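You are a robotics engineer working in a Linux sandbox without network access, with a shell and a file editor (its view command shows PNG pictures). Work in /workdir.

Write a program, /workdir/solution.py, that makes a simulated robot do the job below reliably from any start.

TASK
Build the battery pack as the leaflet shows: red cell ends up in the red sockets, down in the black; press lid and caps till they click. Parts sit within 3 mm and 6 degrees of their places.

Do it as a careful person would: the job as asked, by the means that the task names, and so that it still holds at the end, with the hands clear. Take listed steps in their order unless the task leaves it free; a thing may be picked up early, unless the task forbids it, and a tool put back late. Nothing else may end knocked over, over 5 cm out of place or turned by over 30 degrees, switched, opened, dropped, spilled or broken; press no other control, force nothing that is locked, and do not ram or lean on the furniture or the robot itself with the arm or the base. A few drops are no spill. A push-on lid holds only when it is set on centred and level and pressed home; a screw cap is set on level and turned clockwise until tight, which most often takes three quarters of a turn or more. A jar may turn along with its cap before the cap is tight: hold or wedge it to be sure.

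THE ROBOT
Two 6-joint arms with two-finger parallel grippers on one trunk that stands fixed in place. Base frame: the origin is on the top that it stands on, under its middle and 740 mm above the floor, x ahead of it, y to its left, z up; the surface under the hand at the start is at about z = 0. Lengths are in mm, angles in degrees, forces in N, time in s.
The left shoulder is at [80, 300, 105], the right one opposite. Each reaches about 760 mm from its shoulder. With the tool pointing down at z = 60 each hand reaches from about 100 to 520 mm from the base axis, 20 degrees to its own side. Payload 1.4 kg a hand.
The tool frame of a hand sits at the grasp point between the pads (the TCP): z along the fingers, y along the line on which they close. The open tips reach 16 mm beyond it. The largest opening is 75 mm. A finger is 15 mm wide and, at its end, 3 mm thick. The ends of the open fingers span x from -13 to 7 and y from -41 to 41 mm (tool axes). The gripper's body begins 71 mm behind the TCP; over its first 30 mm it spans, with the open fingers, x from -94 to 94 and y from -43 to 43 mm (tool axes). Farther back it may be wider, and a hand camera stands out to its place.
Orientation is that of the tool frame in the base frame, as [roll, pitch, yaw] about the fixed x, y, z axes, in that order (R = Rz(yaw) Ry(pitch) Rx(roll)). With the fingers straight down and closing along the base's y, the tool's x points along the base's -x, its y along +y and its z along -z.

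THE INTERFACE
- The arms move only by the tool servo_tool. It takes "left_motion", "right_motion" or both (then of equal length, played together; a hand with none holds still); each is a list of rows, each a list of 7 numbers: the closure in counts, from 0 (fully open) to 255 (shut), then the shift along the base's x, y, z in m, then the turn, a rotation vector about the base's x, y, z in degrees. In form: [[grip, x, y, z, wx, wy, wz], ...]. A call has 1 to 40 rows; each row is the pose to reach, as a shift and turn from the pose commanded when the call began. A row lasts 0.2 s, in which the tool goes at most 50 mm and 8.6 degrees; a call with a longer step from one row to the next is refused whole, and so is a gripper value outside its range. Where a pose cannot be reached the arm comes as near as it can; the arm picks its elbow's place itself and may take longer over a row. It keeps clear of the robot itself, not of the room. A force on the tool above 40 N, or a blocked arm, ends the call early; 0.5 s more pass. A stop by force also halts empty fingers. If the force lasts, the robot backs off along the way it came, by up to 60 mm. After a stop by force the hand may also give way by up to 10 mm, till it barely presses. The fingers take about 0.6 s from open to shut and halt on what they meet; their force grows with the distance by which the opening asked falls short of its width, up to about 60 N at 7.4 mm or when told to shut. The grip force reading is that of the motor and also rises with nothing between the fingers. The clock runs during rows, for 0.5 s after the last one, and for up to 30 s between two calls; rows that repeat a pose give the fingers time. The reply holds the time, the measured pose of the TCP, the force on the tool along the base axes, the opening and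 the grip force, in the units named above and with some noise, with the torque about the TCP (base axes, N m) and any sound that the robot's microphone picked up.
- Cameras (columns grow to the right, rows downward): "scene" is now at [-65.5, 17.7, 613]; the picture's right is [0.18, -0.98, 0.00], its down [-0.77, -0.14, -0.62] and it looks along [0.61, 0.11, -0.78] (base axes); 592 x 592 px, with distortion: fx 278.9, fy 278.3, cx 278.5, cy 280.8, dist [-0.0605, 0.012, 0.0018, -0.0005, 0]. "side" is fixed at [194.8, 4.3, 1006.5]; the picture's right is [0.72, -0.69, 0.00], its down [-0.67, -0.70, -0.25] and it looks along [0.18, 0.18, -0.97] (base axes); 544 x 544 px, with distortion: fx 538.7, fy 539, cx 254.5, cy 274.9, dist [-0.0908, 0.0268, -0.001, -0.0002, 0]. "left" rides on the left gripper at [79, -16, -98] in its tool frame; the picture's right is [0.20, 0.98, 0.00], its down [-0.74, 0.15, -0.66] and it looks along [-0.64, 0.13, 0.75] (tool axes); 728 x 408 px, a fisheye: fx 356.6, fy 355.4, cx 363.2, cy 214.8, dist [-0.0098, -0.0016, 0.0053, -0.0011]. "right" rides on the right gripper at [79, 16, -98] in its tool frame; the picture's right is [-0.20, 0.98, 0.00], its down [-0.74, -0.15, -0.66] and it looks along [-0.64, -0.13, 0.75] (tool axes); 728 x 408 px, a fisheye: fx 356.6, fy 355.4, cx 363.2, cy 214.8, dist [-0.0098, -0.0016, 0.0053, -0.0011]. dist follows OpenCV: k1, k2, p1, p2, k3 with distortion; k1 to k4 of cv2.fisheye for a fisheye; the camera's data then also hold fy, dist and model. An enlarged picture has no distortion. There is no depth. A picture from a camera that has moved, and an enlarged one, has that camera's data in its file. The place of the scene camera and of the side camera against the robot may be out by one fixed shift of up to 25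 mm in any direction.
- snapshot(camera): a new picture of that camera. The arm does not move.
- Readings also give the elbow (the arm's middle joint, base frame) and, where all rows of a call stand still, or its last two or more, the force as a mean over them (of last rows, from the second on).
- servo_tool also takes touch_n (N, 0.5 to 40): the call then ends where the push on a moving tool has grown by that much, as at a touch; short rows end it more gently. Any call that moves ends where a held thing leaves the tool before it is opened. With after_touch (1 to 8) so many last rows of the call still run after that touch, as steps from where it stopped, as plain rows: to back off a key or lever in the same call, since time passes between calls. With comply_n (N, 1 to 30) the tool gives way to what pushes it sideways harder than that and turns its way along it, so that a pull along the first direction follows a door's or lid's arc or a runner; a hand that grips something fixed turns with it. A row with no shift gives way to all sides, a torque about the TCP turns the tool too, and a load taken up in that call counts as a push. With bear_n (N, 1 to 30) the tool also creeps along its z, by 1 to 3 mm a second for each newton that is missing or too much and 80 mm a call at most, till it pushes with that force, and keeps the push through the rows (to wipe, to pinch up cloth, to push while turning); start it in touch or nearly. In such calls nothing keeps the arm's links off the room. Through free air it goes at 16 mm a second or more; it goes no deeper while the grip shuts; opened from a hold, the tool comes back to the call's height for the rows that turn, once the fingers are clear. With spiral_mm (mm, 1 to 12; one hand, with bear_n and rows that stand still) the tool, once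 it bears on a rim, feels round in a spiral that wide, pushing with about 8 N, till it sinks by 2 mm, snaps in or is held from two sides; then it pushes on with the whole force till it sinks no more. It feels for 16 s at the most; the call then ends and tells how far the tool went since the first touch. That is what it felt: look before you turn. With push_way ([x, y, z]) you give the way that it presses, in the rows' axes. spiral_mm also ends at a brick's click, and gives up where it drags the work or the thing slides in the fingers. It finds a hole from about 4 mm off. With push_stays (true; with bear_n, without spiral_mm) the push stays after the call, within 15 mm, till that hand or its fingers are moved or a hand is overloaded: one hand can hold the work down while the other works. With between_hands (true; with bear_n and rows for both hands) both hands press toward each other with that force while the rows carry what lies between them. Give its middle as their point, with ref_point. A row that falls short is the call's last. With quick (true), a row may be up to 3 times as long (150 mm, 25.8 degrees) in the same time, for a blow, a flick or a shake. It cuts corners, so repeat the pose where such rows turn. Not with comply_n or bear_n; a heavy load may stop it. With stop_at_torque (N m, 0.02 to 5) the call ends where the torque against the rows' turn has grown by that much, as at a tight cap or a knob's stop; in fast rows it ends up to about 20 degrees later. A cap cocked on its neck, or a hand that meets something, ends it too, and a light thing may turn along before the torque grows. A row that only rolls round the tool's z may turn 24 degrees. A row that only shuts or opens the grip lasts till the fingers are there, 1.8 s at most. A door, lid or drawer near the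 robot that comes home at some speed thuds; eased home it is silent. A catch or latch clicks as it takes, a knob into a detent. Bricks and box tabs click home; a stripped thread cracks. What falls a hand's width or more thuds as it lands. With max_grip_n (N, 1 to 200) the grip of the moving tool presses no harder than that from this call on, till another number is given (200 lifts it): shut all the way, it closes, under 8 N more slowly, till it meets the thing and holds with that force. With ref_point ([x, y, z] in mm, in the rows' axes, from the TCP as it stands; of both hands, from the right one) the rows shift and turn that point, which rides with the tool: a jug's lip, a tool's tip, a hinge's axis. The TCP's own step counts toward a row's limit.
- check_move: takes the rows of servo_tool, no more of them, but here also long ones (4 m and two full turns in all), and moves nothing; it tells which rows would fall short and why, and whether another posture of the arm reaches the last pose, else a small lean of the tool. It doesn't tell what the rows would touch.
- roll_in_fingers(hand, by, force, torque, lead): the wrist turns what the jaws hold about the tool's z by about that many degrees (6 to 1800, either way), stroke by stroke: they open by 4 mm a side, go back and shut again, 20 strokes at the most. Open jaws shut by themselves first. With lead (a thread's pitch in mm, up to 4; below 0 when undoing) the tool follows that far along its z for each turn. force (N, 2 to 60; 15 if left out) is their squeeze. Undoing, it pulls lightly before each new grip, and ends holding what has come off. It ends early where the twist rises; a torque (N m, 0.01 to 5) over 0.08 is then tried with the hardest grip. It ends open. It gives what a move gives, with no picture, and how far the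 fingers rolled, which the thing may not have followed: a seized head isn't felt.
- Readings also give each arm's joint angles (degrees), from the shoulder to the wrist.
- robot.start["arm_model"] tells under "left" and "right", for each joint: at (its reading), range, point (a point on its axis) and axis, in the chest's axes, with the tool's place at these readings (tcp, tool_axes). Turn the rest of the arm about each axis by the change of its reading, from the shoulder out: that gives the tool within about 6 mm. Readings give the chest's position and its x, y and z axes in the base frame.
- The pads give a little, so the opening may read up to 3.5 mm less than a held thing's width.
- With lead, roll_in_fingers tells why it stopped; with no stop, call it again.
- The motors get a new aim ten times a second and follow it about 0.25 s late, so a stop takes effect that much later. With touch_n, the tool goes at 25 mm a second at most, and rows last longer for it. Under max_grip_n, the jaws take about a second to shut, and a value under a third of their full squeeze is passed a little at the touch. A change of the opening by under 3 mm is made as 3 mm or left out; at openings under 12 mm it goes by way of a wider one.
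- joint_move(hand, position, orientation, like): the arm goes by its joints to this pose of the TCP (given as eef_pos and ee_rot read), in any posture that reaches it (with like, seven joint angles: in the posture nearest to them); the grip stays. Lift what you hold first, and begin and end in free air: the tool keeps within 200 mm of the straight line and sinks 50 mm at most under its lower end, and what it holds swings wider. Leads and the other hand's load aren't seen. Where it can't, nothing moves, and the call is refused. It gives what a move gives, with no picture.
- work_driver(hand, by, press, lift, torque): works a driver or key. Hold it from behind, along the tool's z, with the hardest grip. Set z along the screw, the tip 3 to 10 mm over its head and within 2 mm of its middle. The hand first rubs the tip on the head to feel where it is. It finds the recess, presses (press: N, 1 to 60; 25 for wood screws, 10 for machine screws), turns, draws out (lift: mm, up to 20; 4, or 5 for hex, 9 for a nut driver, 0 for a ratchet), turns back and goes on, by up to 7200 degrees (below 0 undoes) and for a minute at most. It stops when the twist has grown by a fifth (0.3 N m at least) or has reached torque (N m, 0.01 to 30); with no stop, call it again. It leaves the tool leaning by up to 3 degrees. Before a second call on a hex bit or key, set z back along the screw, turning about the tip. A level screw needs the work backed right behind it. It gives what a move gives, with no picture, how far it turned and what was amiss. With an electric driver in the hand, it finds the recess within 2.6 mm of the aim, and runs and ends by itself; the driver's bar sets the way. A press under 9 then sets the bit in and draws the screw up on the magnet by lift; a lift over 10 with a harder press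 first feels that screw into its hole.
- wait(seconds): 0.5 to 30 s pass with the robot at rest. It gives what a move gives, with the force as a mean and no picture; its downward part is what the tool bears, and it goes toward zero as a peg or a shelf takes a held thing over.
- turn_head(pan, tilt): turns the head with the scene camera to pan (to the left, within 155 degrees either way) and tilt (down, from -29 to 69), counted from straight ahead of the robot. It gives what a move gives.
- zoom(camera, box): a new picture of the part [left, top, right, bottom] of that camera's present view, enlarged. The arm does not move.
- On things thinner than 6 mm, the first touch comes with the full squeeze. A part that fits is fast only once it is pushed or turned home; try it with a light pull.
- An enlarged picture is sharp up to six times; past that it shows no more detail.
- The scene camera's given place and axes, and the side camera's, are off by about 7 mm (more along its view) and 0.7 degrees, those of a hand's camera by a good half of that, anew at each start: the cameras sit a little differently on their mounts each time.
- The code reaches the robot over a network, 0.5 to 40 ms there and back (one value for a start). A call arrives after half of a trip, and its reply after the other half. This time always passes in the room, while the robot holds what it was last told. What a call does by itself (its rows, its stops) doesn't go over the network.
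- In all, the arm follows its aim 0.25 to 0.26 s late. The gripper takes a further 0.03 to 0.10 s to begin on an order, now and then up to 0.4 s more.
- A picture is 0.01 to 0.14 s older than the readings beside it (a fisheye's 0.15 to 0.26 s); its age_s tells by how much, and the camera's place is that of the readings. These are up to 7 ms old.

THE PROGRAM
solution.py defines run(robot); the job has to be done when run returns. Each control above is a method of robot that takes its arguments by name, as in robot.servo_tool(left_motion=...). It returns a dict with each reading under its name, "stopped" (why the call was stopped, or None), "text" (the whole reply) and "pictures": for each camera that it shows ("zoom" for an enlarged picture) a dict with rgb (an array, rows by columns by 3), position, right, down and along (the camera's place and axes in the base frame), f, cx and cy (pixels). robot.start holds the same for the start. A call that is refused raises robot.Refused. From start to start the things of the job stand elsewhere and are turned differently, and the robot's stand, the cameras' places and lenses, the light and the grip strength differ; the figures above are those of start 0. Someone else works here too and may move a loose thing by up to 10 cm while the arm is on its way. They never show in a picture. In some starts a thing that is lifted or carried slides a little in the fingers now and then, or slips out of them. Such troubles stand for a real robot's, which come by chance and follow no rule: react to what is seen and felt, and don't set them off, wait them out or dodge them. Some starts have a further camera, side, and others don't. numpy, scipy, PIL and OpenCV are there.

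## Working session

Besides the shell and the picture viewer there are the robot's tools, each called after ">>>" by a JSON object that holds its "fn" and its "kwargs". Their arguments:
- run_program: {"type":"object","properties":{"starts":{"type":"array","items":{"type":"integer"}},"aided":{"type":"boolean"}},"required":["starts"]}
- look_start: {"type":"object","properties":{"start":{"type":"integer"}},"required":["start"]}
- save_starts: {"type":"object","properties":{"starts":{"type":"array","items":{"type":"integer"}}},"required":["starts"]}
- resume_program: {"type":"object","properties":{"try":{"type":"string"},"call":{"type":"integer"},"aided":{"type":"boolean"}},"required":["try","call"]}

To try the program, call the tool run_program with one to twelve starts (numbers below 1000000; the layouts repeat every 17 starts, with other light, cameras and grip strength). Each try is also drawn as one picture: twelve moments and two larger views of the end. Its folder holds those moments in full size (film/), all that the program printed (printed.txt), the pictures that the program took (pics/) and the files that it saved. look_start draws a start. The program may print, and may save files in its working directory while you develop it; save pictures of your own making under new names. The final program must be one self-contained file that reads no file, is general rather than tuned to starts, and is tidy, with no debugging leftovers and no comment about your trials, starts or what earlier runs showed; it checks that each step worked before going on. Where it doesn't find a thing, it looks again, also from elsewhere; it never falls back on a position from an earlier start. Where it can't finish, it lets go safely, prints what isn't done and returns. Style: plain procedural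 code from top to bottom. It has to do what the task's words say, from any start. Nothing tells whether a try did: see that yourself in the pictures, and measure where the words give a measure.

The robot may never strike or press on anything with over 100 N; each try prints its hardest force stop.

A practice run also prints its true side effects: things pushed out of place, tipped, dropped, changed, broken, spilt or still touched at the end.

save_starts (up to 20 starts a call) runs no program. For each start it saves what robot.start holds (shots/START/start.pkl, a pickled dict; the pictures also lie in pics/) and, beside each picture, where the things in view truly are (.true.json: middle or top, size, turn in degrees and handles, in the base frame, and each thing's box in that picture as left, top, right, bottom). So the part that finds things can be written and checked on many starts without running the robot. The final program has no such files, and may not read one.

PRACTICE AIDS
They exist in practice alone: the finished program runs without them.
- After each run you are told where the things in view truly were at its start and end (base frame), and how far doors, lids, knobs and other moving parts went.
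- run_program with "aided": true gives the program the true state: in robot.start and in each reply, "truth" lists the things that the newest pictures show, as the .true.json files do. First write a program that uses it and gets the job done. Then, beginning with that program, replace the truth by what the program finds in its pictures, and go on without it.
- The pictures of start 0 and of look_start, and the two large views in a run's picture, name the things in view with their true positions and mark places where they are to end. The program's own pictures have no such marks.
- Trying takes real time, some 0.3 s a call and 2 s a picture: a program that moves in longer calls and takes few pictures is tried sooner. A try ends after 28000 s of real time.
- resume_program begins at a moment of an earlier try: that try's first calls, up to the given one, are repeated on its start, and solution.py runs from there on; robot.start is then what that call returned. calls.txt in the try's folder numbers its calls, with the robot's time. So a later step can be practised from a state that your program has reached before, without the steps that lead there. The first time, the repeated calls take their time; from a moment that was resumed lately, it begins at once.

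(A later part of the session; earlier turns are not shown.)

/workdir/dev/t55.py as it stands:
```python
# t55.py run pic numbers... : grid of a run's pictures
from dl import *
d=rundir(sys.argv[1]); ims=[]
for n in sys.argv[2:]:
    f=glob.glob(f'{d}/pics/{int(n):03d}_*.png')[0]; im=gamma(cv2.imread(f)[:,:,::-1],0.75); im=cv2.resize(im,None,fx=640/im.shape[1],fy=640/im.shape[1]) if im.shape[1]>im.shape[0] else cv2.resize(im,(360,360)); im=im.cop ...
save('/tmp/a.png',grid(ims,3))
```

```bash
cd /workdir/dev; cat pB_job.py
```

```text
# ---------------------------------------------------------------- taking up, setting down, pressing and shoving

RISES = ((60, 0), (40, 30), (0, 60), (0, 40), (30, 0), (0, 20))
FEELING = ((0, 0), (0, 0), (1.3, 0), (-1.3, 0), (0, 1.3), (0, -1.3), (1.6, 1.6), (-1.6, -1.6), (1.6, -1.6), (-1.6, 1.6))
CLICKING, PRESSES = ("lid",) + CAPS, (12, 20, 28, 36, 45, 55, 66, 78)


def spoken(thing):
    return thing["kind"].replace("_", " ")


def known(*things):
    return all(named(thing["name"]) is thing for thing in things)


def lift_of(thing):
    """How far a thing has to rise to be free of where it stands."""
    low = apply(place_of(thing), SHAPES[thing["kind"]]["points"])[:, 2].min()
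    return 12.0 if low < 2.5 else 30.0 if thing["kind"] == "cell" else 24.0


def workable(hand, T, opening, lift, thing):
    """Whether a planned tool pose still does, now that the places are known better."""
    solids = obstacles(hand, (thing["name"],))
    return np.isfinite(ease(hand, T[None], lift, 0.8) + tightness(hand, T[None], opening, lift, solids, -0.2))[0]


def withdraw(hand):
    """Takes the empty hand back from where it worked."""
    near = tool_of(hand) @ shift(0, 0, -30)
    return glide(hand, near, over(hand, near, jaws_of(hand), ((40, 30),) + RISES), step=20.0)


def approach(hand, thing, tool, opening, lift, short=0.0):
    """Takes the hand, looking again and again, to a tool pose at a thing, or so far short above it.
    Gives that pose as it then stands, or None if the hand did not get there."""
    name, grasp = thing["name"], inv(place_of(thing)) @ tool

    def aim(back):
        return shift(0, 0, short) @ place_of(thing) @ grasp @ shift(0, 0, -back)

    if abs(jaws_of(hand) - opening) > 1.5:
        set_jaws(hand, opening)
    high, sighted = over(hand, aim(30), opening, RISES), bool(thing["seat"] or thing["failures"])
    if not travel(hand, postures(hand, high)[0]):
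        trace("not travelled", name)
        return None
    for back in (None, 30, 16):
        arrived = back is None or (glide(hand, aim(back), step=20.0) and np.linalg.norm(force_on(hand)) < 16)
        sighted |= bool(arrived and look(hand, name)[name])
        if not sighted and known(thing):
            sighted = thing["sure"] = bool(look_from_head(place_of(thing)[:3, 3], 60, name)[name])
        distance, degrees = gap(aim(0), tool) if known(thing) else (np.inf, 0)
        if not (arrived and thing["sure"] and distance < 40 and degrees < 25
                and workable(hand, place_of(thing) @ grasp, opening, lift, thing)):
            trace("not seen or not workable", name, arrived, sighted, distance, degrees, state=True)
            if back:
                glide(hand, high)
            return None
    trace("before touching", name, state=True)
    if settle(hand, aim(16), 0.8) and glide(hand, aim(0), step=5.0, touch_n=20.0):
        return place_of(thing) @ grasp
    withdraw(hand)
    return None


def take_up(move):
    """Grips a thing and lifts it. Tells whether it is in the hand, and free of what it stood in."""
    hand, thing, grasp, lift = move["hand"], move["thing"], move["grasp"], move["start"]["lift"]
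    opening = move["width"] + PICK_PLAY
    thing["T"] = inv(frame_of(thing["on"])) @ move["at"]
    if approach(hand, thing, move["at"] @ grasp, opening, lift) is None:
        return False
    set_jaws(hand, 0)
    gripped, base, drop = tool_of(hand), standing_in(thing), dismiss if jaws_of(hand) < 1 else forget
    if -4.5 < jaws_of(hand) - move["width"] < 2:
        note_grip(hand, thing, move["width"], grasp)
        lifted = glide(hand, shift(0, 0, lift) @ gripped, step=10.0) and still_held(hand)
        if not (lifted and base and came_along(hand, thing, base)):
            return lifted
        print("The %s stuck in the %s." % (spoken(thing), spoken(base)))
        glide(hand, gripped, step=5.0)
        loosen(base, MOVED)
    trace("bad width or stuck", jaws_of(hand), move["width"])
    drop(thing)
    set_jaws(hand, opening)
    withdraw(hand)
    look(hand)
    return False


def note_grip(hand, thing, width, grasp):
    """The pads centre and square what they grip, and may shift it a little along themselves."""
    hand_over(thing, hand)
    thing.update(seat=None, width=width)
    NOW["fitting"] = None
    H = np.eye(len(BELIEF["cov"]))[BELIEF["rows"][thing["name"]]]
    loosen(thing, variances(0.3, 4, 0.3, 5, 0.7, 5))
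    axis = thing["T"][:3, :3] @ grasp[:3, 1]
    middle = apply(thing["T"], apply(grasp, [0, 0, PAD_END]))
    H = inv(lever(shift(*middle))) @ lever(shift(*thing["T"][:3, 3])) @ H
    info = np.diag([0, 1 / 0.2 ** 2, 0, 1 / 0.5 ** 2, 0, 1 / 0.5 ** 2])
    correct(H, info, info @ np.r_[0, -middle[1], 0, np.degrees(np.cross(axis, EY))])


def let_go(thing):
    """Lowers a held thing by feel alone, where it is if there is room or else onto a free spot, and opens the jaws."""
    hand, opening = thing["on"], min(thing["width"] + 2 * PICK_PLAY, 75)
    points = apply(place_of(thing), SKINS[thing["kind"]]["points"])
    down = shift(0, 0, -points[:, 2].min())
    low = down @ tool_of(hand)
    free = min(distances(apply(down, points)[None], 0.0, obstacles(hand))[0], bench_room(points).min() - 20) > 3
    move = None if free and workable(hand, low, opening, 8, thing) else plan_aside(thing)
    if move:
        aside = move["to"] @ move["grasp"]
        arrived = travel(hand, postures(hand, over(hand, aside, jaws_of(hand), ((0, 70), (0, 40), (0, 20))))[0])
        low = aside if arrived else shift(0, 0, -tool_of(hand)[2, 3]) @ tool_of(hand)
    glide(hand, low, step=5.0, touch_n=18.0)
    forget(thing)
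    set_jaws(hand, opening)
    withdraw(hand)


def still_held(hand):
    """Whether the jaws are still as wide as what they took. What has slipped and caught again is put down."""
    thing = held_by(hand)
    if thing and jaws_of(hand) < thing["width"] - 6:
        print("The %s slipped in the %s hand." % (spoken(thing), hand))
        drive(hand, [], still=6)
        if jaws_of(hand) > 0.5:
            let_go(thing)
        else:
            forget(thing)
    return held_by(hand) is not None


def lower(hand, aim, sink):
    """Lowers the held thing from just over its place. Tells whether it got all the way in."""
    up = max(sink - 6.0, -2.0)
    while True:
        arrived = glide(hand, shift(0, 0, up) @ aim, step=4.0, touch_n=22.0)
        left = tool_of(hand)[2, 3] - aim[2, 3]
        trace("lower", round(up, 1), "left", round(left, 1), force_on(hand))
        if not arrived or up < -5 or (up < 0 and left < 1.5) or left - up > (4 if force_on(hand)[2] > 10 else 6):
            return left < (2.5 if sink else 6.0)
        up = -1.5 if left < sink - 4 and up > 0 else up - 4


def line_up(hand, thing, base, height, aim, thorough):
    """From a height over its place, looks at the held thing and at what it goes on. Tells whether both are there."""
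    things = [t for t in (thing, base) if t]
    names = [t["name"] for t in things]
    if height is not None and not (settle(hand, aim(height)) and still_held(hand)):
        return False
    loosen(thing, SLIPPED / 250)
    verdicts = look(hand, *names)
    if height is not None and base and known(base) and (thorough or not all(verdicts[name] for name in names)):
        look_from_head(place_of(thing)[:3, 3], 40 + SHAPES[thing["kind"]]["radius"], *names)
    if verdicts[names[0]] is False:
        loosen(thing, SLIPPED)
    return known(*things) and verdicts[names[0]] is not False


def set_down(move):
    """Puts the held thing in its place, lets go and draws back. Tells whether it sits there."""
    hand, goal, thing = move["hand"], move["goal"], move["thing"]
    base, sink = named(goal.get("base")), goal["sink"]
    NOW["fitting"] = thing["name"] if goal.get("seat") and thing["kind"] in CLICKING else None
    local, opening = inv(frame_of(goal.get("base"))) @ move["to"], thing["width"] + goal["play"]

    def aim(up=0.0):
        return shift(0, 0, up) @ frame_of(goal.get("base")) @ local @ inv(thing["T"])

    def ready(height):
        thorough = thing["kind"] not in ("cell", "bridge") or height == sink + 3
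        return line_up(hand, thing, base, height, aim, thorough) and workable(hand, aim(), opening, goal["lift"], thing)

    high = over(hand, aim(goal["lift"]), jaws_of(hand), ((0, 40), (0, 25), (25, 10), (0, 12)))
    if not (travel(hand, postures(hand, high)[0]) and still_held(hand) and ready(None)):
        trace("not ready high", thing["name"], state=True)
        return False
    placed, felt = False, 0
    for x, y in (FEELING if base else FEELING[:2]) if ready(goal["lift"]) else ():
        if not ready(sink + 3) or not settle(hand, shift(x, y, 0) @ aim(sink + 3)):
            break
        trace("before lowering", thing["name"], np.sqrt(np.diag(doubt(thing["name"], goal.get("base"), place_of(thing)))), state=True)
        placed, felt = (lower(hand, shift(x, y, 0) @ aim(), sink) and still_held(hand)) or thing["clicked"], felt + 1
        if placed or not glide(hand, aim(sink + 3), step=6.0):
            break
        loosen(thing, SLIPPED / 10)
    if not placed:
        trace("not placed", thing["name"], state=True)
        glide(hand, shift(0, 0, goal["lift"]) @ tool_of(hand), high, step=10.0)
        thing.update(failures=thing["failures"] + 2 * (felt > 2), sense=0.0)
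        return False
    hand_over(thing, goal.get("base"))
    enlist(thing["name"], variances([0.7] * 3, [1.5] * 3))
    local = local @ inv(move["to"]) @ move["rest"]
    thing.update(T=local, seat=goal["seat"] if thing["clicked"] else None)
    ease_off(hand)
    set_jaws(hand, opening)
    withdraw(hand)
    return sits(hand, thing, base, local, goal.get("seat"))


def sits(hand, thing, base, local, seat):
    """Checks by eye that a thing that was let go is where it was put, and only then counts its seat as filled."""
    names, middle = [t["name"] for t in (thing, base) if t], place_of(thing)[:3, 3]
    for attempt in range(3 if seat else 1):
        if attempt == 0:
            verdict = look(hand, *names)[thing["name"]]
        else:
            verdict = look_from_head(middle, 90, *names)[thing["name"]] if attempt == 1 else inspect(thing)
        if not known(thing):
            return False
        off = misfit(thing, frame_of(thing["on"]) @ local)
        trace("after release", thing["name"], verdict, round(off, 2), state=True)
        if verdict and off < 0.8:
            break
    if verdict is False and not thing["clicked"]:
        forget(thing)
    elif seat and (off < 1 or thing["clicked"]):
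        thing.update(seat=seat, sure=True, T=local if thing["kind"] in CAPS else thing["T"])
    elif seat:
        hand_over(thing, None)
    return thing["seat"] == seat and known(thing)


def press(thing):
    """Presses a seated thing with the shut fingertips, ever harder, till it clicks. Tells whether it did."""
    way = plan_press(thing)
    if not way:
        move = plan_room(lambda: plan_press(thing))
        if move:
            shove(move)
        return False
    hand, tool = way[0], approach(way[0], thing, way[1], 0.0, 8, 4.0)
    if tool is None:
        return thing["clicked"]
    NOW["fitting"] = thing["name"]
    glide(hand, tool, step=2.0)
    for force in PRESSES[:5 + 2 * thing["failures"]]:
        stopped = drive(hand, [bearing(hand, tool, force)], step=4.0)["stopped"]
        trace("pressing", force, force_on(hand), tool_of(hand)[:3, 3] - tool[:3, 3], int(thing["clicked"]), state=True)
        if stopped or thing["clicked"]:
            break
    glide(hand, tool, shift(0, 0, 8) @ tool, step=8.0)
    withdraw(hand)
    look(hand, thing["name"], "holder")
    return thing["clicked"]


def shove(move):
    """Slides a thing over the bench, and looks for it anew. Tells whether the hand made the whole stroke."""
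    hand, thing, opening, slide = move["hand"], move["thing"], move["opening"], move["slide"]
    tool = approach(hand, thing, move["tool"], opening, 8, 0.0 if opening else 5.0)
    if tool is None:
        return False
    SHOVED_FROM.append(place_of(thing)[:2, 3])
    way = [shift(*share * slide) @ tool for share in np.linspace(0, 1, int(np.linalg.norm(slide) / 12) + 1)]
    if opening:
        set_jaws(hand, 0)
        done = glide(hand, *[shift(0, 0, 2 * (thing["kind"] in ROUND)) @ T for T in way], way[-1], step=10.0)
        short = (way[-1] - tool_of(hand))[:3, 3] * [1, 1, 0]
        if done and np.linalg.norm(short) > 6:
            done = glide(hand, shift(*short) @ way[-1], step=6.0)
            ease_off(hand)
        set_jaws(hand, opening)
    else:
        sag = 14 if thing["kind"] in ROUND else 5
        for T in way:
            done = not drive(hand, [bearing(hand, T, 9.0)], step=6.0, still=0)["stopped"] and tool_of(hand)[2, 3] > T[2, 3] - sag
            trace("dragging", tool_of(hand)[:3, 3] - T[:3, 3], thing["name"], state=True)
            if not done:
                break
        glide(hand, shift(0, 0, max(T[2, 3] - tool_of(hand)[2, 3], 0) + 8) @ tool_of(hand), step=8.0)
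    withdraw(hand)
    for moved in [t for t in riders_of(thing) if not t["seat"]] + [thing]:
        forget(moved)
    look(hand)
    trace("after shove", thing["name"], state=True)
    return done


# ---------------------------------------------------------------- the job

def unclicked():
    return [thing for thing in THINGS + ASIDE if thing["seat"] and thing["kind"] in CLICKING and not thing["clicked"]]


def in_hand():
    return next((thing for thing in THINGS if thing["on"] in HANDS), None)


def start_at(thing):
    return station(thing["kind"], place_of(thing), lift_of(thing), PICK_PLAY, 2.0 * thing["failures"], thing=thing)


def plan_aside(thing):
    """The move that sets a thing down on a free spot of the bench."""
    for fine in (False, True):
        spots = [stop for stop in stopovers(thing, fine) if "base" not in stop]
        move = spots and plan(thing["kind"], [start_at(thing)], spots, fine=fine)
        if move:
            return move
    return None


def best_move(things, seats):
    """The best move toward setting one of these things, all of one kind, in one of the places, the far ones first."""
    holder, held, kind = place_of(named("holder")), in_hand(), things[0]["kind"]
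    starts = [start_at(thing) for thing in things]
    foot = FOOT[held["on"] if held else min(HANDS, key=lambda hand: np.linalg.norm(FOOT[hand] - holder[:3, 3]))]
    away = np.array([np.linalg.norm((holder @ seat["T"])[:3, 3] - foot) for seat in seats])
    goals = [station(kind, holder @ seat["T"], seat["sink"] + 8, DROP_PLAY, cost,
                     seat=seat["name"], sink=seat["sink"], base="holder")
             for seat, cost in zip(seats, np.minimum((away.max() - away) / 15, 3))]
    move = plan(kind, starts, goals) or plan(kind, starts, goals, fine=True)
    for fine in (False, True):
        if move is None or move["cost"] > (25 if fine else 14):
            move = cheapest([move] + [plan(kind, [start], goals, stopovers(start["thing"], fine), fine) for start in starts])
    if held:
        return move or plan_aside(held)
    stuck = [move["thing"]] * (move["thing"]["failures"] > 2) if move else [thing for thing in things if not plan_aside(thing)]
    racked = named("rack") and any(standing_in(thing) is named("rack") for thing in stuck)
    stuck = [thing for thing in stuck if lift_of(thing) < 20]
    return (cheapest(map(plan_shove, stuck)) or (racked and plan_drag(named("rack"))) or move
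            or cheapest(plan_rake(thing) for thing in stuck if kind in ROUND))


def wanted_for(seats):
    return [t for t in THINGS if not t["seat"] and t["on"] not in HANDS and any(seat["kind"] == t["kind"] for seat in seats)]


def next_move(seats):
    held, kinds = in_hand(), [seat["kind"] for seat in seats]
    if held and (held["failures"] > 2 or held["kind"] not in kinds):
        return plan_aside(held)
    loose = [held] if held else wanted_for(seats)
    for kind in dict.fromkeys(t["kind"] for t in sorted(loose, key=lambda t: (t["failures"] > 4, kinds.index(t["kind"])))):
        move = best_move([t for t in loose if t["kind"] == kind], [seat for seat in seats if seat["kind"] == kind])
        if move:
            return move
    return None


def carry_out(move):
    thing = move["thing"]
    trace("MOVE", move["hand"], thing["name"], thing["on"], place_of(thing)[:3, 3], *(("slide", move["slide"], "tilt", round(angle(-EZ, move["tool"][:3, 2]))) if "slide" in move else ("->", move["goal"].get("seat") or move["goal"].get("base"), move["to"][:3, 3], "tilt", round(angle(-EZ, (move["at"] @ move["grasp"])[:3, 2])), round(angle(-EZ, (move["to"] @ move["grasp"])[:3, 2])), "grasp", move["grasp"][:3, 3])))
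    worked = shove(move) if "slide" in move else set_down(move) if thing["on"] in HANDS else take_up(move)
    if not worked and in_hand():
        drive(move["hand"], [], still=4)
        still_held(move["hand"])
    thing["failures"] = 0 if worked else thing["failures"] + 1
    NOW["setbacks"] += not worked


def search():
    """Looks all round for what is lacking. If that isn't found, the next search will be less wary."""
    scan_round()
    peek_round()
    NOW["wary"] = all_found()


def steps_done():
    filled = [thing["seat"] for thing in THINGS + ASIDE if thing["clicked"] or thing["kind"] not in CLICKING]
    return [step for step in SEATS if all(seat["name"] in filled for seat in step)]


def work():
    """Goes on step by step till all is done and checked, or till nothing has come of many tries."""
    tries, missed, done, checked = 0, sum(map(lacking, KIT)), 0, len(steps_done())
    while tries < 24:
        trace("state", keep=True)
        doubtful, free = [thing for thing in THINGS if not thing["sure"]], not in_hand()
        if not named("holder") or (free and not doubtful and sum(map(lacking, KIT)) > missed):
            search()
            missed, tries = sum(map(lacking, KIT)), tries + 2
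        elif free and doubtful:
            make_sure(doubtful[0])
        elif free and len(steps_done()) > checked:
            check_step(steps_done()[-1])
            checked = len(steps_done())
        elif unclicked():
            thing = unclicked()[0]
            trace("MOVE press", thing["name"])
            thing["failures"] = 0 if press(thing) else thing["failures"] + 1
            if thing["failures"] > 2 and known(thing):
                thing.update(seat=None, failures=0)
        elif open_seats():
            move = next_move(open_seats())
            if not move and free and tries > 3 and wanted_for(open_seats()):
                move = plan_room(lambda: next_move(open_seats()))
            if move:
                carry_out(move)
            else:
                for thing in [] if in_hand() else wanted_for(open_seats()):
                    dismiss(thing)
                search()
                tries += 4
        else:
            break
        missed, checked = min(missed, sum(map(lacking, KIT))), min(checked, len(steps_done()))
        filled = sum(bool(thing["seat"]) + thing["clicked"] for thing in THINGS + ASIDE)
        tries, NOW["setbacks"] = (0, 0) if filled > done else (tries + 1, NOW["setbacks"])
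        done = max(done, filled)


def finish():
    """Lets go of what is still held, takes the hands away and tells how things stand."""
    if in_hand():
        let_go(in_hand())
    for hand in HANDS:
        park(hand)
    filled = [thing["seat"] for thing in THINGS + ASIDE]
    undone = [seat["name"] for step in SEATS for seat in step if seat["name"] not in filled]
    undone += ["click of the " + spoken(thing) for thing in unclicked()]
    print("Not done: " + "; ".join(undone) + "." if undone else "The pack is built.")


def run(robot):
    ROBOT.update(robot=robot, head=robot.start["head pan, tilt"])
    begin(robot.start)
    fold_arms()
    find_in(picture("scene"), ["leaflet"], 0.25)
    spread_arms()
    try:
        scan_round()
        get_bearings()
        peek_round()
        work()
    except robot.Refused as refusal:
        print("The robot refused a call:", refusal)
    finish()
```

```bash
cd /workdir/dev; OMP_NUM_THREADS=1 python t55.py 041_start511 850 858 874 878 886 890 901 940 968 1161 1190 1207; ls ../runs/041_start511/pics | sed -n '1,3p'; ls ../runs/041_start511/pics | grep png | awk -F_ '$1>=835 && $1<=910' | tr '\n' ' '
```

```text
000_left.json
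000_left.png
000_right.json
835_zoom.png 840_right.png 841_zoom.png 850_right.png 854_right.png 856_right.png 858_right.png 869_right.png 874_right.png 878_right.png 879_zoom.png 886_left.png 888_left.png 890_left.png 901_left.png 906_left.png 907_zoom.png Traceback (most recent call last):
  File "/workdir/dev/t55.py", line 5, in <module>
    f=glob.glob(f'{d}/pics/{int(n):03d}_*.png')[0]; im=gamma(cv2.imread(f)[:,:,::-1],0.75); im=cv2.resize(im,None,fx=640/im.shape[1],fy=640/im.shape[1]) if im.shape[1]>im.shape[0] else cv2.resize(im,(360,360)); im=im.copy(); cv2.putText(im,os.path.basename(f),(4,16),0,0.6,(255,0,0),2); ims.append(im)
      ~~~~~~~~~~~~~~~~~~~~~~~~~~~~~~~~~~~~~~~~~^^^
IndexError: list index out of range
```

```bash
cd /workdir/dev; cat p8_plan.py
```

```text
# ---------------------------------------------------------------- choosing grasps, and places to change the grasp
# A hold is: the closing axis, the width, places for the middle of the pads' ends, and a cost.

HOLDS = dict(
    cell=[(EY, 18, [(0, 0, z), (0, 0, -z)], cost) for z, cost in ((23, 0), (11, 0.2), (27, 1.2))] + [(EY, 18, [(0, 0, 0)], 0.4)],
    red_cap=[(EY, 18, [(0, 0, 3)], 0), (EY, 18, [(0, 0, -1)], 0.3)],
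    bridge=[(EX, 14, [(0, 0, 20.2), (0, 0, 22.7)], 0), (EY, 30, [(0, 0, 20.2), (0, 0, 22.7)], 0.4),
            (EX, 14, [(0, y, 22.7) for y in (-9, 9)], 1), (EX, 26, [(0, y, z) for y in (-22, 0, 22) for z in (4, 10.5)], 2),
            (EY, 62, [(x, 0, z) for x in (-6, 0, 6) for z in (2, 10.5)], 2.5), (EZ, 22, [(x, 0, 11) for x in (-2, 2)], 2.5)],
    lid=[(EY, 40, [(0, 0, 8), (0, 0, 10.5)], 0), (EY, 40, [(x, 0, z) for x in (-25, 25) for z in (8, 10.5)], 1.5)],
    board=[(EY, 44, [(x, 0, z) for x in (-3.5, -1.5, 1.5, 3.5) for z in (38, 48)], 0.3), (EX, 14, [(0, 0, 47)], 0),
           (EY, 44, [(x, 0, 52) for x in (-3.5, 0, 3.5)], 1.2), (EX, 14, [(0, y, 52) for y in (-8, 0, 8)], 1.2)])
HOLDS["black_cap"] = HOLDS["red_cap"]
PAD_END = 10.0
PICK_PLAY, DROP_PLAY = 10.0, 6.0


def grasps_of(kind, step):
    """Tool poses in the thing's frame, leaning in such steps, at which only the pads meet it."""
    found, own = [], packed([(SHAPES[kind], np.eye(4))])
    for axis, width, points, cost in HOLDS[kind]:
        first = EX if axis[2] else EZ
        for y in (axis, -axis) if axis[2] else (axis,):
            for lean in np.arange(0, 360, step):
                z = apply(turn(axis, lean), -first)
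                for point in points:
                    found += [(pose(np.c_[np.cross(y, z), y, z], point - (PAD_END + back) * z), width, cost + 0.15 * abs(back))
                              for back in ((0, 2.5) if kind in ROUND else (0,))]
    T, width, cost = (np.array(v) for v in zip(*found))
    free = np.zeros(len(T), bool)
    for w in np.unique(width):
        balls = hand_balls("left", w + 2.5)
        free[width == w] = distances(carried(T[width == w], balls), balls[:, 3], own, 2.0) > 0.4
    return dict(T=T[free], width=width[free], cost=cost[free])


GRASPS = {kind: [grasps_of(kind, step) for step in ((5, 2) if kind in CAPS + ("board",) else (10, 3))] for kind in HOLDS}


def twins(kind, T):
    """The poses in which the thing looks and works the same."""
    if kind in ROUND and abs(T[2, 2]) > 0.8:
        return T @ np.array([turn(EZ, a) for a in range(0, 360, 15)])
    if kind in ROUND:
        y = unit(np.cross(EZ, T[:3, 2]))
        T = pose(np.c_[np.cross(y, T[:3, 2]), y, T[:3, 2]], T[:3, 3])
    return np.array([T, T @ turn(EZ, 180)])


def station(kind, T, lift, play, cost=0.0, **more):
    """A place where a thing may be taken up or set down, rising straight up by lift, the jaws that much wider than it."""
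    return dict(poses=twins(kind, T), lift=lift, play=play, cost=cost, **more)


def ease(hand, T, lift, least=2.0):
    """What it costs the arm to work at each tool pose, the things left aside; endless where it can't."""
    cost = np.full(len(T), np.inf)
    corners = np.array([[6.5, 0, 16, -0.8], [-6.2, 0, 16, -0.8], [-86, 0, -61, 10.4], [87, 0, -108, 18.4]])
    k = np.flatnonzero((T[:, 2, 2] < -0.3) & (T[:, 2, :3] @ corners[:, :3].T + T[:, 2, 3:] > corners[:, 3] + 0.8 * least).all(1))
    room = postures(hand, T[k])[1]
    k, room = k[room > least], room[room > least]
    for step in (shift(0, 0, lift) @ T[k], T[k] @ shift(0, 0, -30)):
        room = np.minimum(room, postures(hand, step)[1] + 1)
    tilt = np.degrees(np.arccos(-T[k, 2, 2].clip(-1, 1)))
    cost[k] = np.where(room > least, 12 / np.maximum(room, 1) + (tilt / 45) ** 2, np.inf)
    return cost


def tightness(hand, T, opening, lift, solids, least=0.7):
    """What it costs to work so near to other things, or out of the hand camera's sight; endless where they are touched."""
    balls, clear, k = hand_balls(hand, opening), np.full(len(T), 10.0), np.arange(len(T))
    for step in (T, T @ shift(0, 0, -14), shift(0, 0, lift) @ T, T @ shift(0, 0, -30)):
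        if len(k):
            near, height = clearance(hand, postures(hand, step[k])[0], balls, solids, 10.0)
            clear[k] = np.minimum(clear[k], np.where(near < height - 1e-3, near, 2.5 * height))
            k = k[clear[k] > least]
    cost = np.full(len(T), np.inf)
    if len(k):
        sight_line = np.linspace([0, 0, PAD_END], ARMS[hand]["mount"][:3, 3], 20)[3:]
        cost[k] = 4 / np.maximum(clear[k], 0.7) + 1.5 * (distances(carried(T[k], sight_line), 0.0, solids, 1.0) < 0.5)
    return cost


def station_costs(hand, place, grasps):
    """What each grasp costs a hand at each pose of a station. At a seat the camera should look down on it.
    After setbacks chance has a say, so that another way is tried."""
    T = (place["poses"][:, None] @ grasps["T"]).reshape(-1, 4, 4)
    grazing = np.clip((angle(T[:, :3, :3] @ ARMS[hand]["mount"][:3, 3], EZ) - 70) / 10, 0, 3) * ("seat" in place)
    rng = np.random.default_rng([NOW["setbacks"], HANDS.index(hand)])
    whim = min(NOW["setbacks"], 4) * (1 + grasps["T"][:, :3, 2] @ unit(rng.normal(size=3)) + 2 * rng.random()) / 4
    return (ease(hand, T, place["lift"]) + grazing).reshape(len(place["poses"]), -1) + grasps["cost"] / 2 + place["cost"] + whim


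def cheapest(moves):
    return min((move for move in moves if move and np.isfinite(move["cost"])), key=lambda move: move["cost"], default=None)


def cheapest_chain(costs, starts, goals, then):
    """Stations and grips (hand and grasp), in turn, on the cheapest way from one of the first to one of the next stations.
    What is set down at one of the others is taken up again at the one that then names."""
    first, last, between = costs[:starts], costs[starts:starts + goals], costs[starts + goals:]
    to_go, steps = last.min(0), []
    for _ in range(3 if len(between) else 0):
        onward = between[then] + to_go
        via = between + onward.min(1, keepdims=True) + 5
        steps.append((np.where(via.min(0) < to_go, via.argmin(0), -1), onward.argmin(1)))
        to_go = np.minimum(to_go, via.min(0))
    begin_at, grip = np.unravel_index(np.argmin(first + to_go), first.shape)
    total, chain = first[begin_at, grip] + to_go[grip], [(begin_at, grip)]
    for stops, next_grip in steps[::-1]:
        stop = stops[grip]
        if stop >= 0:
            chain += [(starts + goals + stop, grip), (starts + goals + then[stop], next_grip[stop])]
            grip = next_grip[stop]
    return total, chain + [(starts + last[:, grip].argmin(), grip)]


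def plan(kind, starts, goals, between=(), fine=False):
    """The first move on the cheapest way from a start to a goal: hand, grasp, both stations and the thing's poses there."""
    stations, grasps, thing = starts + goals + list(between), GRASPS[kind][fine], starts[0]["thing"]
    if thing["on"] in HANDS:
        grasps = dict(T=np.vstack([grasps["T"], [inv(thing["T"])]]), width=np.r_[grasps["width"], thing["width"]],
                      cost=np.r_[grasps["cost"], 0])
    n = len(grasps["T"])
    eases = [np.hstack([station_costs(hand, s, grasps) for hand in HANDS]) for s in stations]
    checked = np.zeros((len(stations), 2 * n), bool)
    if thing["on"] in HANDS:
        eases[0][:], checked[0] = np.where(np.arange(2 * n) == (1 + HANDS.index(thing["on"])) * n - 1, 0, np.inf), True
    costs = np.array([e.min(0) for e in eases])
    solids, then = {}, [i - s.get("back", 0) for i, s in enumerate(between)]
    for _ in range(300):
        total, chain = cheapest_chain(costs, len(starts), len(goals), then)
        if not np.isfinite(total):
            return None
        doubtful = [(i, chain[j ^ 1][0], grip) for j, (i, grip) in enumerate(chain) if not checked[i, grip]]
        if not doubtful:
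            (a, grip), (b, _) = chain[:2]
            trace("plan", kind, "rounds", _, "moves", len(chain) // 2, "cost", round(float(total), 1), [round(float(costs[c]), 1) for c in chain])
            start, goal, twin = stations[a], stations[b], eases[b][:, grip].argmin()
            return dict(hand=HANDS[grip // n], grasp=grasps["T"][grip % n], width=grasps["width"][grip % n], cost=total,
                        thing=start["thing"], start=start, at=start["poses"][eases[a][:, grip].argmin()],
                        goal=goal, to=goal["poses"][twin], rest=stations[b - goal.get("back", 0)]["poses"][twin])
        for i, partner, grip in doubtful:
            hand, s = HANDS[grip // n], stations[i]
            alike = np.flatnonzero(~checked[i] & (np.arange(2 * n) // n == grip // n) & np.isfinite(costs[i] + costs[partner])
                                   & np.tile(grasps["width"] == grasps["width"][grip % n], 2))
            batch = max(8, 60 // len(s["poses"])) * (1 + 2 * fine)
            grips = np.union1d(alike[np.argsort((costs[i] + costs[partner])[alike])[:batch]], [grip])
            twin, column = np.nonzero(np.isfinite(eases[i][:, grips]))
            column = grips[column]
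            without = tuple(t["thing"]["name"] for t in (starts if len(starts) == 1 else [s]) if "thing" in t)
            if (hand, without) not in solids:
                solids[hand, without] = obstacles(hand, without)
            eases[i][twin, column] += tightness(hand, s["poses"][twin] @ grasps["T"][column % n],
                                                grasps["width"][grip % n] + s["play"], s["lift"], solids[hand, without])
            costs[i], checked[i, grips] = eases[i].min(0), True
    return None


def free_spots(thing, count=9):
    """Bare places on the bench, well away from other things and from each other, and handy for the arms."""
    points = np.mgrid[90:600:15, -600:601:15].reshape(2, -1).T
    points = np.c_[points, np.full(len(points), 8.0)]
    size = SHAPES[thing["kind"]]["radius"]
    seen = cv2.blur(BARE.astype(np.float32), (7, 7))[bench_cells(points)]
    points = points[(seen > 0.6) & (bench_room(points) > size + 50) & within_work(points)]
    room = distances(points[:, None], 0.0, packed(standing((thing["name"],))), 200.0) - size
    reach = np.array([np.linalg.norm(points[:, :2] - FOOT[hand][:2], axis=1) for hand in HANDS])
    merit = np.minimum(room, 80) - 0.4 * np.abs(reach - 330).min(0) + 25 * (reach.max(0) < 520)
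    merit[room < 18] = -np.inf
    spots = []
    while len(spots) < count and np.isfinite(merit.max(initial=-np.inf)):
        spots.append(points[merit.argmax(), :2])
        merit[np.linalg.norm(points[:, :2] - spots[-1], axis=1) < 70] = -np.inf
    return spots


def tipped(kind, T, axis, degrees):
    """A resting thing, tipped about one of its level axes onto an edge, from where it rocks back when it is let go."""
    points, R = apply(T, SHAPES[kind]["points"]), turn(T[:3, :3] @ axis, degrees)
    foot = points[points[:, 2] < points[:, 2].min() + 0.5]
    edge = foot[apply(R, foot)[:, 2] < apply(R, foot)[:, 2].min() + 0.05].mean(0)
    return shift(*edge) @ R @ shift(*-edge) @ T


def stopovers(thing, fine=False):
    """Stations at which a thing may be set down for a new grasp; among the fine ones, also tipped."""
    kind, found = thing["kind"], []
    for x, y in free_spots(thing, 4 if fine else 9):
        for R, period in LYING[kind][:1 if kind in ("lid", "board") else 3]:
            axes = [EY] if kind in CAPS else [a for a in np.eye(3) if abs(R[2, :3] @ a) < 0.5] if kind == "bridge" else []
            tips = [(axis, degrees) for axis in axes for degrees in (-18, 18) if fine]
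            for yaw in range(0, max(period, 1), 20):
                level = station(kind, flat(x, y, yaw) @ resting(kind, R), 12, PICK_PLAY, 0.5 * (kind == "cell"), sink=0)
                found.append(level)
                found += [dict(level, poses=np.array([tipped(kind, T, *tip) for T in level["poses"]]), cost=3.0, back=i + 1)
                          for i, tip in enumerate(tips)]
    if kind == "board" and named("stand"):
        found.append(station(kind, place_of(named("stand")) @ shift(0, 0, STAND_FLOOR), 20 - STAND_FLOOR + 8, DROP_PLAY, 1.0,
                             sink=20 - STAND_FLOOR, base="stand"))
    return found


def seats():
    """The job, step by step: the kind of thing, its pose on the holder and how deep it sinks onto or into its place."""
    steps = [[("cell", shift(x, ROW_Y, 39.5) @ OVER, 18.0) for x in COLUMNS],
             [("cell", shift(x, -ROW_Y, 39.5), 18.0) for x in COLUMNS],
             [("bridge", shift(x, 0, 63.0), 9.0) for x in COLUMNS],
             [("board", shift(SLOT_X, 0, 7.0), 18.0)],
             [("lid", shift(0, 0, 86.8), 7.5)],
             [(kind, shift(TERMINAL_X, y, DECK + 11.7), 9.0) for kind, y in (("red_cap", -ROW_Y), ("black_cap", ROW_Y))]]
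    return [[dict(kind=kind, T=T, sink=sink, name="%s at (%d, %d)" % (kind.replace("_", " "), T[0, 3], T[1, 3]))
             for kind, T, sink in step] for step in steps]


SEATS = seats()


def seat_of(thing):
    return place_of(named("holder")) @ next(seat["T"] for step in SEATS for seat in step if seat["name"] == thing["seat"])


def open_seats():
    """The empty places of the first step that isn't done."""
    for step in SEATS:
        empty = [seat for seat in step if not any(thing["seat"] == seat["name"] for thing in THINGS + ASIDE)]
        if empty:
            return empty
    return []


# ---------------------------------------------------------------- choosing where to press, to look from and to shove

SHOVED_FROM = []
LEANS = np.array([turn(EZ, way) @ turn(EY, 180 - tilt) @ turn(EZ, roll) for tilt in (0, 10, 20, 30, 38, 45, 52, 60, 66)
                  for way in range(0, 360 if tilt else 1, 15) for roll in range(0, 360, 15)])


def top_of(thing):
    """The point of a thing that lies straight over its middle."""
    T, form = place_of(thing), SHAPES[thing["kind"]]
    above = apply(T, form["middle"] + [0, 0, 16 * (thing["kind"] == "board")]) + 100 * EZ
    return above - EZ * cast([(shape([s for s in form["solids"] if not s["mark"]]), T)], above, -EZ[None])[0][0]


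def pointing_at(point):
    """Tool poses at which the lowest corner of the shut fingertips is at a point."""
    T = LEANS.copy()
    corner = np.c_[np.clip(-T[:, 2, :2] / 0.15, -1, 1) * [6.3, 3.1], np.full(len(T), 16.0)]
    T[:, :3, 3] = point - np.einsum("nij,nj->ni", T[:, :3, :3], corner)
    return T


def pinching(thing, opening):
    """Tool poses at which the pads, closing level from any side, have a thing between them."""
    T, form = LEANS[np.abs(LEANS[:, 2, 1]) < 0.01].copy(), SHAPES[thing["kind"]]
    T[:, :3, 3] = apply(place_of(thing), form["middle"]) + EZ - PAD_END * T[:, :3, 2]
    balls = hand_balls("left", opening)
    return T[distances(carried(T, balls), balls[:, 3], packed([(form, place_of(thing))]), 10.0) > 4]


def handiest(hand, T, opening, solids, cost=0.0, most=50):
    """The easiest of many tool poses, with their costs; only those at which the arm touches nothing."""
    cost = cost + ease(hand, T, 8)
    k = np.argsort(cost)[:8 * most]
    k = k[np.isfinite(cost[k])]
    k = np.r_[k[:most // 2], k[most // 2::5]]
    cost = cost[k] + tightness(hand, T[k], opening, 8, solids)
    order = np.argsort(cost)[:min(most, np.isfinite(cost).sum())]
    return T[k[order]], cost[order]


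def plan_press(thing):
    """The hand and the tool pose for pressing on a thing's top."""
    T, found = pointing_at(top_of(thing)), []
    for hand in HANDS:
        detour = np.abs(postures(hand, T)[0] - posture_of(hand)).max(1) / 100
        noise = thing["failures"] * np.random.default_rng(thing["failures"]).random(len(T))
        poses, costs = handiest(hand, T, 0.0, obstacles(hand, (thing["name"],)), detour + noise + (1 + T[:, 2, 2]) * 4)
        found += [(cost, hand, tool) for tool, cost in zip(poses, costs) if backward(hand, bearing(hand, tool, 45))[1] > 0][:1]
    return min(found, key=lambda entry: entry[0])[1:] if found else None


def plan_look(thing):
    """The hand and the posture for a near and free view of a thing."""
    points = apply(place_of(thing), SKINS[thing["kind"]]["points"][:12])
    points = points[np.argsort(-points[:, 2])[:6]]
    others, found = [part for part, t in zip(whole_scene(), THINGS) if t is not thing], []
    T = shift(*points.mean(0)) @ np.vstack([LEANS @ shift(0, 0, -back) for back in (90, 150, 230)])
    for hand in HANDS:
        Q, room = postures(hand, T)
        k = np.flatnonzero((room > 4) & (T[:, 2, 3] > 100))
        sights = (T[k] @ ARMS[hand]["mount"])[:, :3, 3] - points[:, None]
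        hidden = np.mean([cast(others, p, unit(s))[0] < np.linalg.norm(s, axis=1) for p, s in zip(points, sights)], 0)
        cost = (6 * hidden + np.linalg.norm(sights[0], axis=1) / 60 + np.abs(angle(sights[0], EZ) - 40) / 25
                + np.abs(Q[k] - posture_of(hand)).max(1) / 100 + 10 / room[k])
        best = np.argsort(cost)[:300:3]
        clear, height = clearance(hand, Q[k[best]], hand_balls(hand, jaws_of(hand)), obstacles(hand)) if len(k) else (0, 0)
        found += [(cost[i], hand, Q[k[i]]) for i in best[np.flatnonzero((clear > 25) & (height > 80))[:1]]]
    return min(found, key=lambda entry: entry[0])[1:] if found else None


def riders_of(thing):
    """The things that stand in the rack or sit on the holder."""
    solids = packed([(SHAPES[thing["kind"]], place_of(thing))])
    return [t for t in THINGS if t["on"] not in HANDS and t["kind"] not in FIXTURES and thing["kind"] in FIXTURES
            and distances(at_height([place_of(t)[:2, 3]], 10)[None], 0.0, solids)[0] < 0]


def standing_in(thing):
    """The rack, stand or holder that a thing is in, if any."""
    return next((base for base in THINGS if base["kind"] in FIXTURES[1:] and any(t is thing for t in riders_of(base))), None)


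def by_a_post(holder):
    """Tool poses at which the pads have the top of one of the holder's posts between them, or else the lid on that."""
    load = [holder] + riders_of(holder)
    T = place_of(holder) @ np.array([shift(x, 0, 77) @ turn(EZ, yaw) @ turn(EY, 180 + lean) @ shift(0, 0, -PAD_END)
                                     for x in (-PEG_X, PEG_X) for yaw in (0, 180) for lean in range(-60, 61, 5)])
    balls = hand_balls("left", 43 if any(t["kind"] == "lid" for t in load) else 29)
    return T[distances(carried(T, balls), balls[:, 3], packed([(SHAPES[t["kind"]], place_of(t)) for t in load]), 2.0) > 0.4]


def free_slides(thing, lengths):
    """The slides of such lengths on which a thing meets nothing, where they end, and the room that it has there."""
    points = apply(place_of(thing), SKINS[thing["kind"]]["points"][:120])
    others = packed(standing([t["name"] for t in [thing] + riders_of(thing)]))
    slides = np.array([apply(turn(EZ, way), length * EX) for way in range(0, 360, 15) for length in lengths])
    shares = np.array([0, 0.1, 0.25, 0.4, 0.55, 0.7, 0.85, 1])
    room = np.array([distances(points + share * slides[:, None], 0.0, others) for share in shares])
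    free = np.all(room >= np.minimum(room[0] - 1.5 + 8 * shares[:, None], 7), 0)
    return slides[free], top_of(thing) + slides[free], room[-1, free]


def best_stroke(thing, slides, prices):
    """The hand, the tool pose and the slide that cost least. A flat thing goes under the fingertips, others are pinched."""
    opening, found = 56.0 if thing["kind"] == "holder" else 46.0 if thing["kind"] in ROUND else 0.0, []
    tools = by_a_post(thing) if thing["kind"] == "holder" else pinching(thing, opening) if opening else pointing_at(top_of(thing))
    for hand in HANDS:
        T, costs = handiest(hand, tools, opening, obstacles(hand, (thing["name"],)), most=30)
        solids = obstacles(hand, [t["name"] for t in [thing] + riders_of(thing)])
        for i in np.argsort(prices)[:min(25, np.isfinite(prices).sum())] if len(T) else ():
            total = costs + prices[i] + 0.5 * ease(hand, shift(*slides[i]) @ T, 8)
            for share in (0.25, 0.5, 0.75, 1):
                k = np.flatnonzero(np.isfinite(total))
                total[k] += tightness(hand, shift(*share * slides[i]) @ T[k], opening, 8, solids) / 4
            found.append(dict(cost=total.min(), hand=hand, thing=thing, tool=T[total.argmin()], slide=slides[i], opening=opening))
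    return cheapest(found)


def awkwardness(points):
    """How far points are from the distance at which an arm works best."""
    return np.min([np.abs(np.linalg.norm(points[:, :2] - FOOT[hand][:2], axis=1) - 360) for hand in HANDS], 0)


def plan_shove(thing):
    """A way to slide a thing that can't be taken up to a better place."""
    slides, ends, room = free_slides(thing, (35, 60, 90, 125, 160))
    prices = (np.maximum(awkwardness(ends), 80) - 2 * np.minimum(room, 45) + 0.1 * np.linalg.norm(slides, axis=1)) / 25
    for spot in SHOVED_FROM:
        prices += 6 * (np.linalg.norm(ends[:, :2] - spot, axis=1) < 30)
    bare = cv2.blur(BARE.astype(np.float32), (5, 5))[bench_cells(ends)] > 0.3
    return best_stroke(thing, slides, np.where(bare & (bench_room(ends) > 70), prices, np.inf))


def plan_drag(rack):
    """A way to draw the rack a little nearer, though never 4 cm from where it stood."""
    slides, ends, _ = free_slides(rack, (18, 34))
    gain = awkwardness(top_of(rack)[None]) - awkwardness(ends)
    for spot in SHOVED_FROM:
        if np.linalg.norm(spot - top_of(rack)[:2]) < 60:
            gain *= np.linalg.norm(ends[:, :2] - spot, axis=1) < 38
    return best_stroke(rack, slides, np.where(gain > 8, -gain / 4, np.inf))


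def plan_room(possible):
    """A way to slide the holder, with all that is on it, to where something is possible that now isn't."""
    holder, stands = named("holder"), named("holder")["T"]
    slides, ends, room = free_slides(holder, (45, 85))
    prices = (awkwardness(ends) - np.minimum(room, 45) + np.linalg.norm(slides, axis=1)) / 25
    prices[bench_room(ends) < 150] = np.inf
    while np.isfinite(prices).any():
        i = prices.argmin()
        move = best_stroke(holder, slides[[i]], prices[[i]])
        holder["T"] = shift(*slides[i]) @ stands
        helps = move and possible()
        holder["T"] = stands
        if helps:
            return move
        prices[np.linalg.norm(slides - slides[i], axis=1) < 30] = np.inf
    return None


def raking(thing, beyond):
    """Tool poses at which the back of a shut finger lies on top of a thing, with its tip so far beyond the middle."""
    T, form = LEANS[(np.abs(LEANS[:, 2, 0]) < 0.01) & (LEANS[:, 2, 2] > -0.55)].copy(), SHAPES[thing["kind"]]
    balls, own = hand_balls("left", 0.0), packed([(form, place_of(thing))])
    T[:, :3, 3] = apply(place_of(thing), form["middle"]) + beyond * unit(T[:, :3, 2] * [1, 1, 0]) - 16 * T[:, :3, 2] + 50 * EZ
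    for _ in range(5):
        T[:, 2, 3] -= distances(carried(T, balls), balls[:, 3], own)
    return T


def plan_rake(thing):
    """A way to roll a round thing nearer that is too far off to be pinched. It goes half as far as the finger on it."""
    found, spot = [], place_of(thing)[:3, 3]
    for hand in HANDS:
        solids = obstacles(hand, (thing["name"],))
        for beyond in (20, 28, 36, 44):
            for tool, cost in zip(*handiest(hand, raking(thing, beyond), 0.0, solids)):
                slide = (18 - 2 * beyond) * unit(tool[:3, 2] * [1, 1, 0])
                end = (shift(*slide) @ tool)[None]
                cost += tightness(hand, end, 0.0, 8, solids)[0] + np.linalg.norm((spot + slide - FOOT[hand])[:2]) / 5
                if np.isfinite(ease(hand, end, 8)[0]):
                    found.append(dict(cost=cost, hand=hand, thing=thing, tool=tool, slide=slide, opening=0.0))
    return cheapest(found)
```

```bash
cd /workdir/dev; OMP_NUM_THREADS=1 python t55.py 041_start511 850 854 856 858 869 874 878 886 888 890 901 906; ls ../runs/041_start511/pics | grep png | awk -F_ '$1>=910 && $1<=1000' | tr '\n' ' '
```

```text
912_left.png 913_zoom.png 924_left.png 925_zoom.png 933_left.png 934_zoom.png 944_left.png 945_zoom.png 956_left.png 957_zoom.png 968_left.png 969_zoom.png 979_left.png 980_zoom.png 990_left.png 991_zoom.png 993_left.png 997_left.png 999_left.png 
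```

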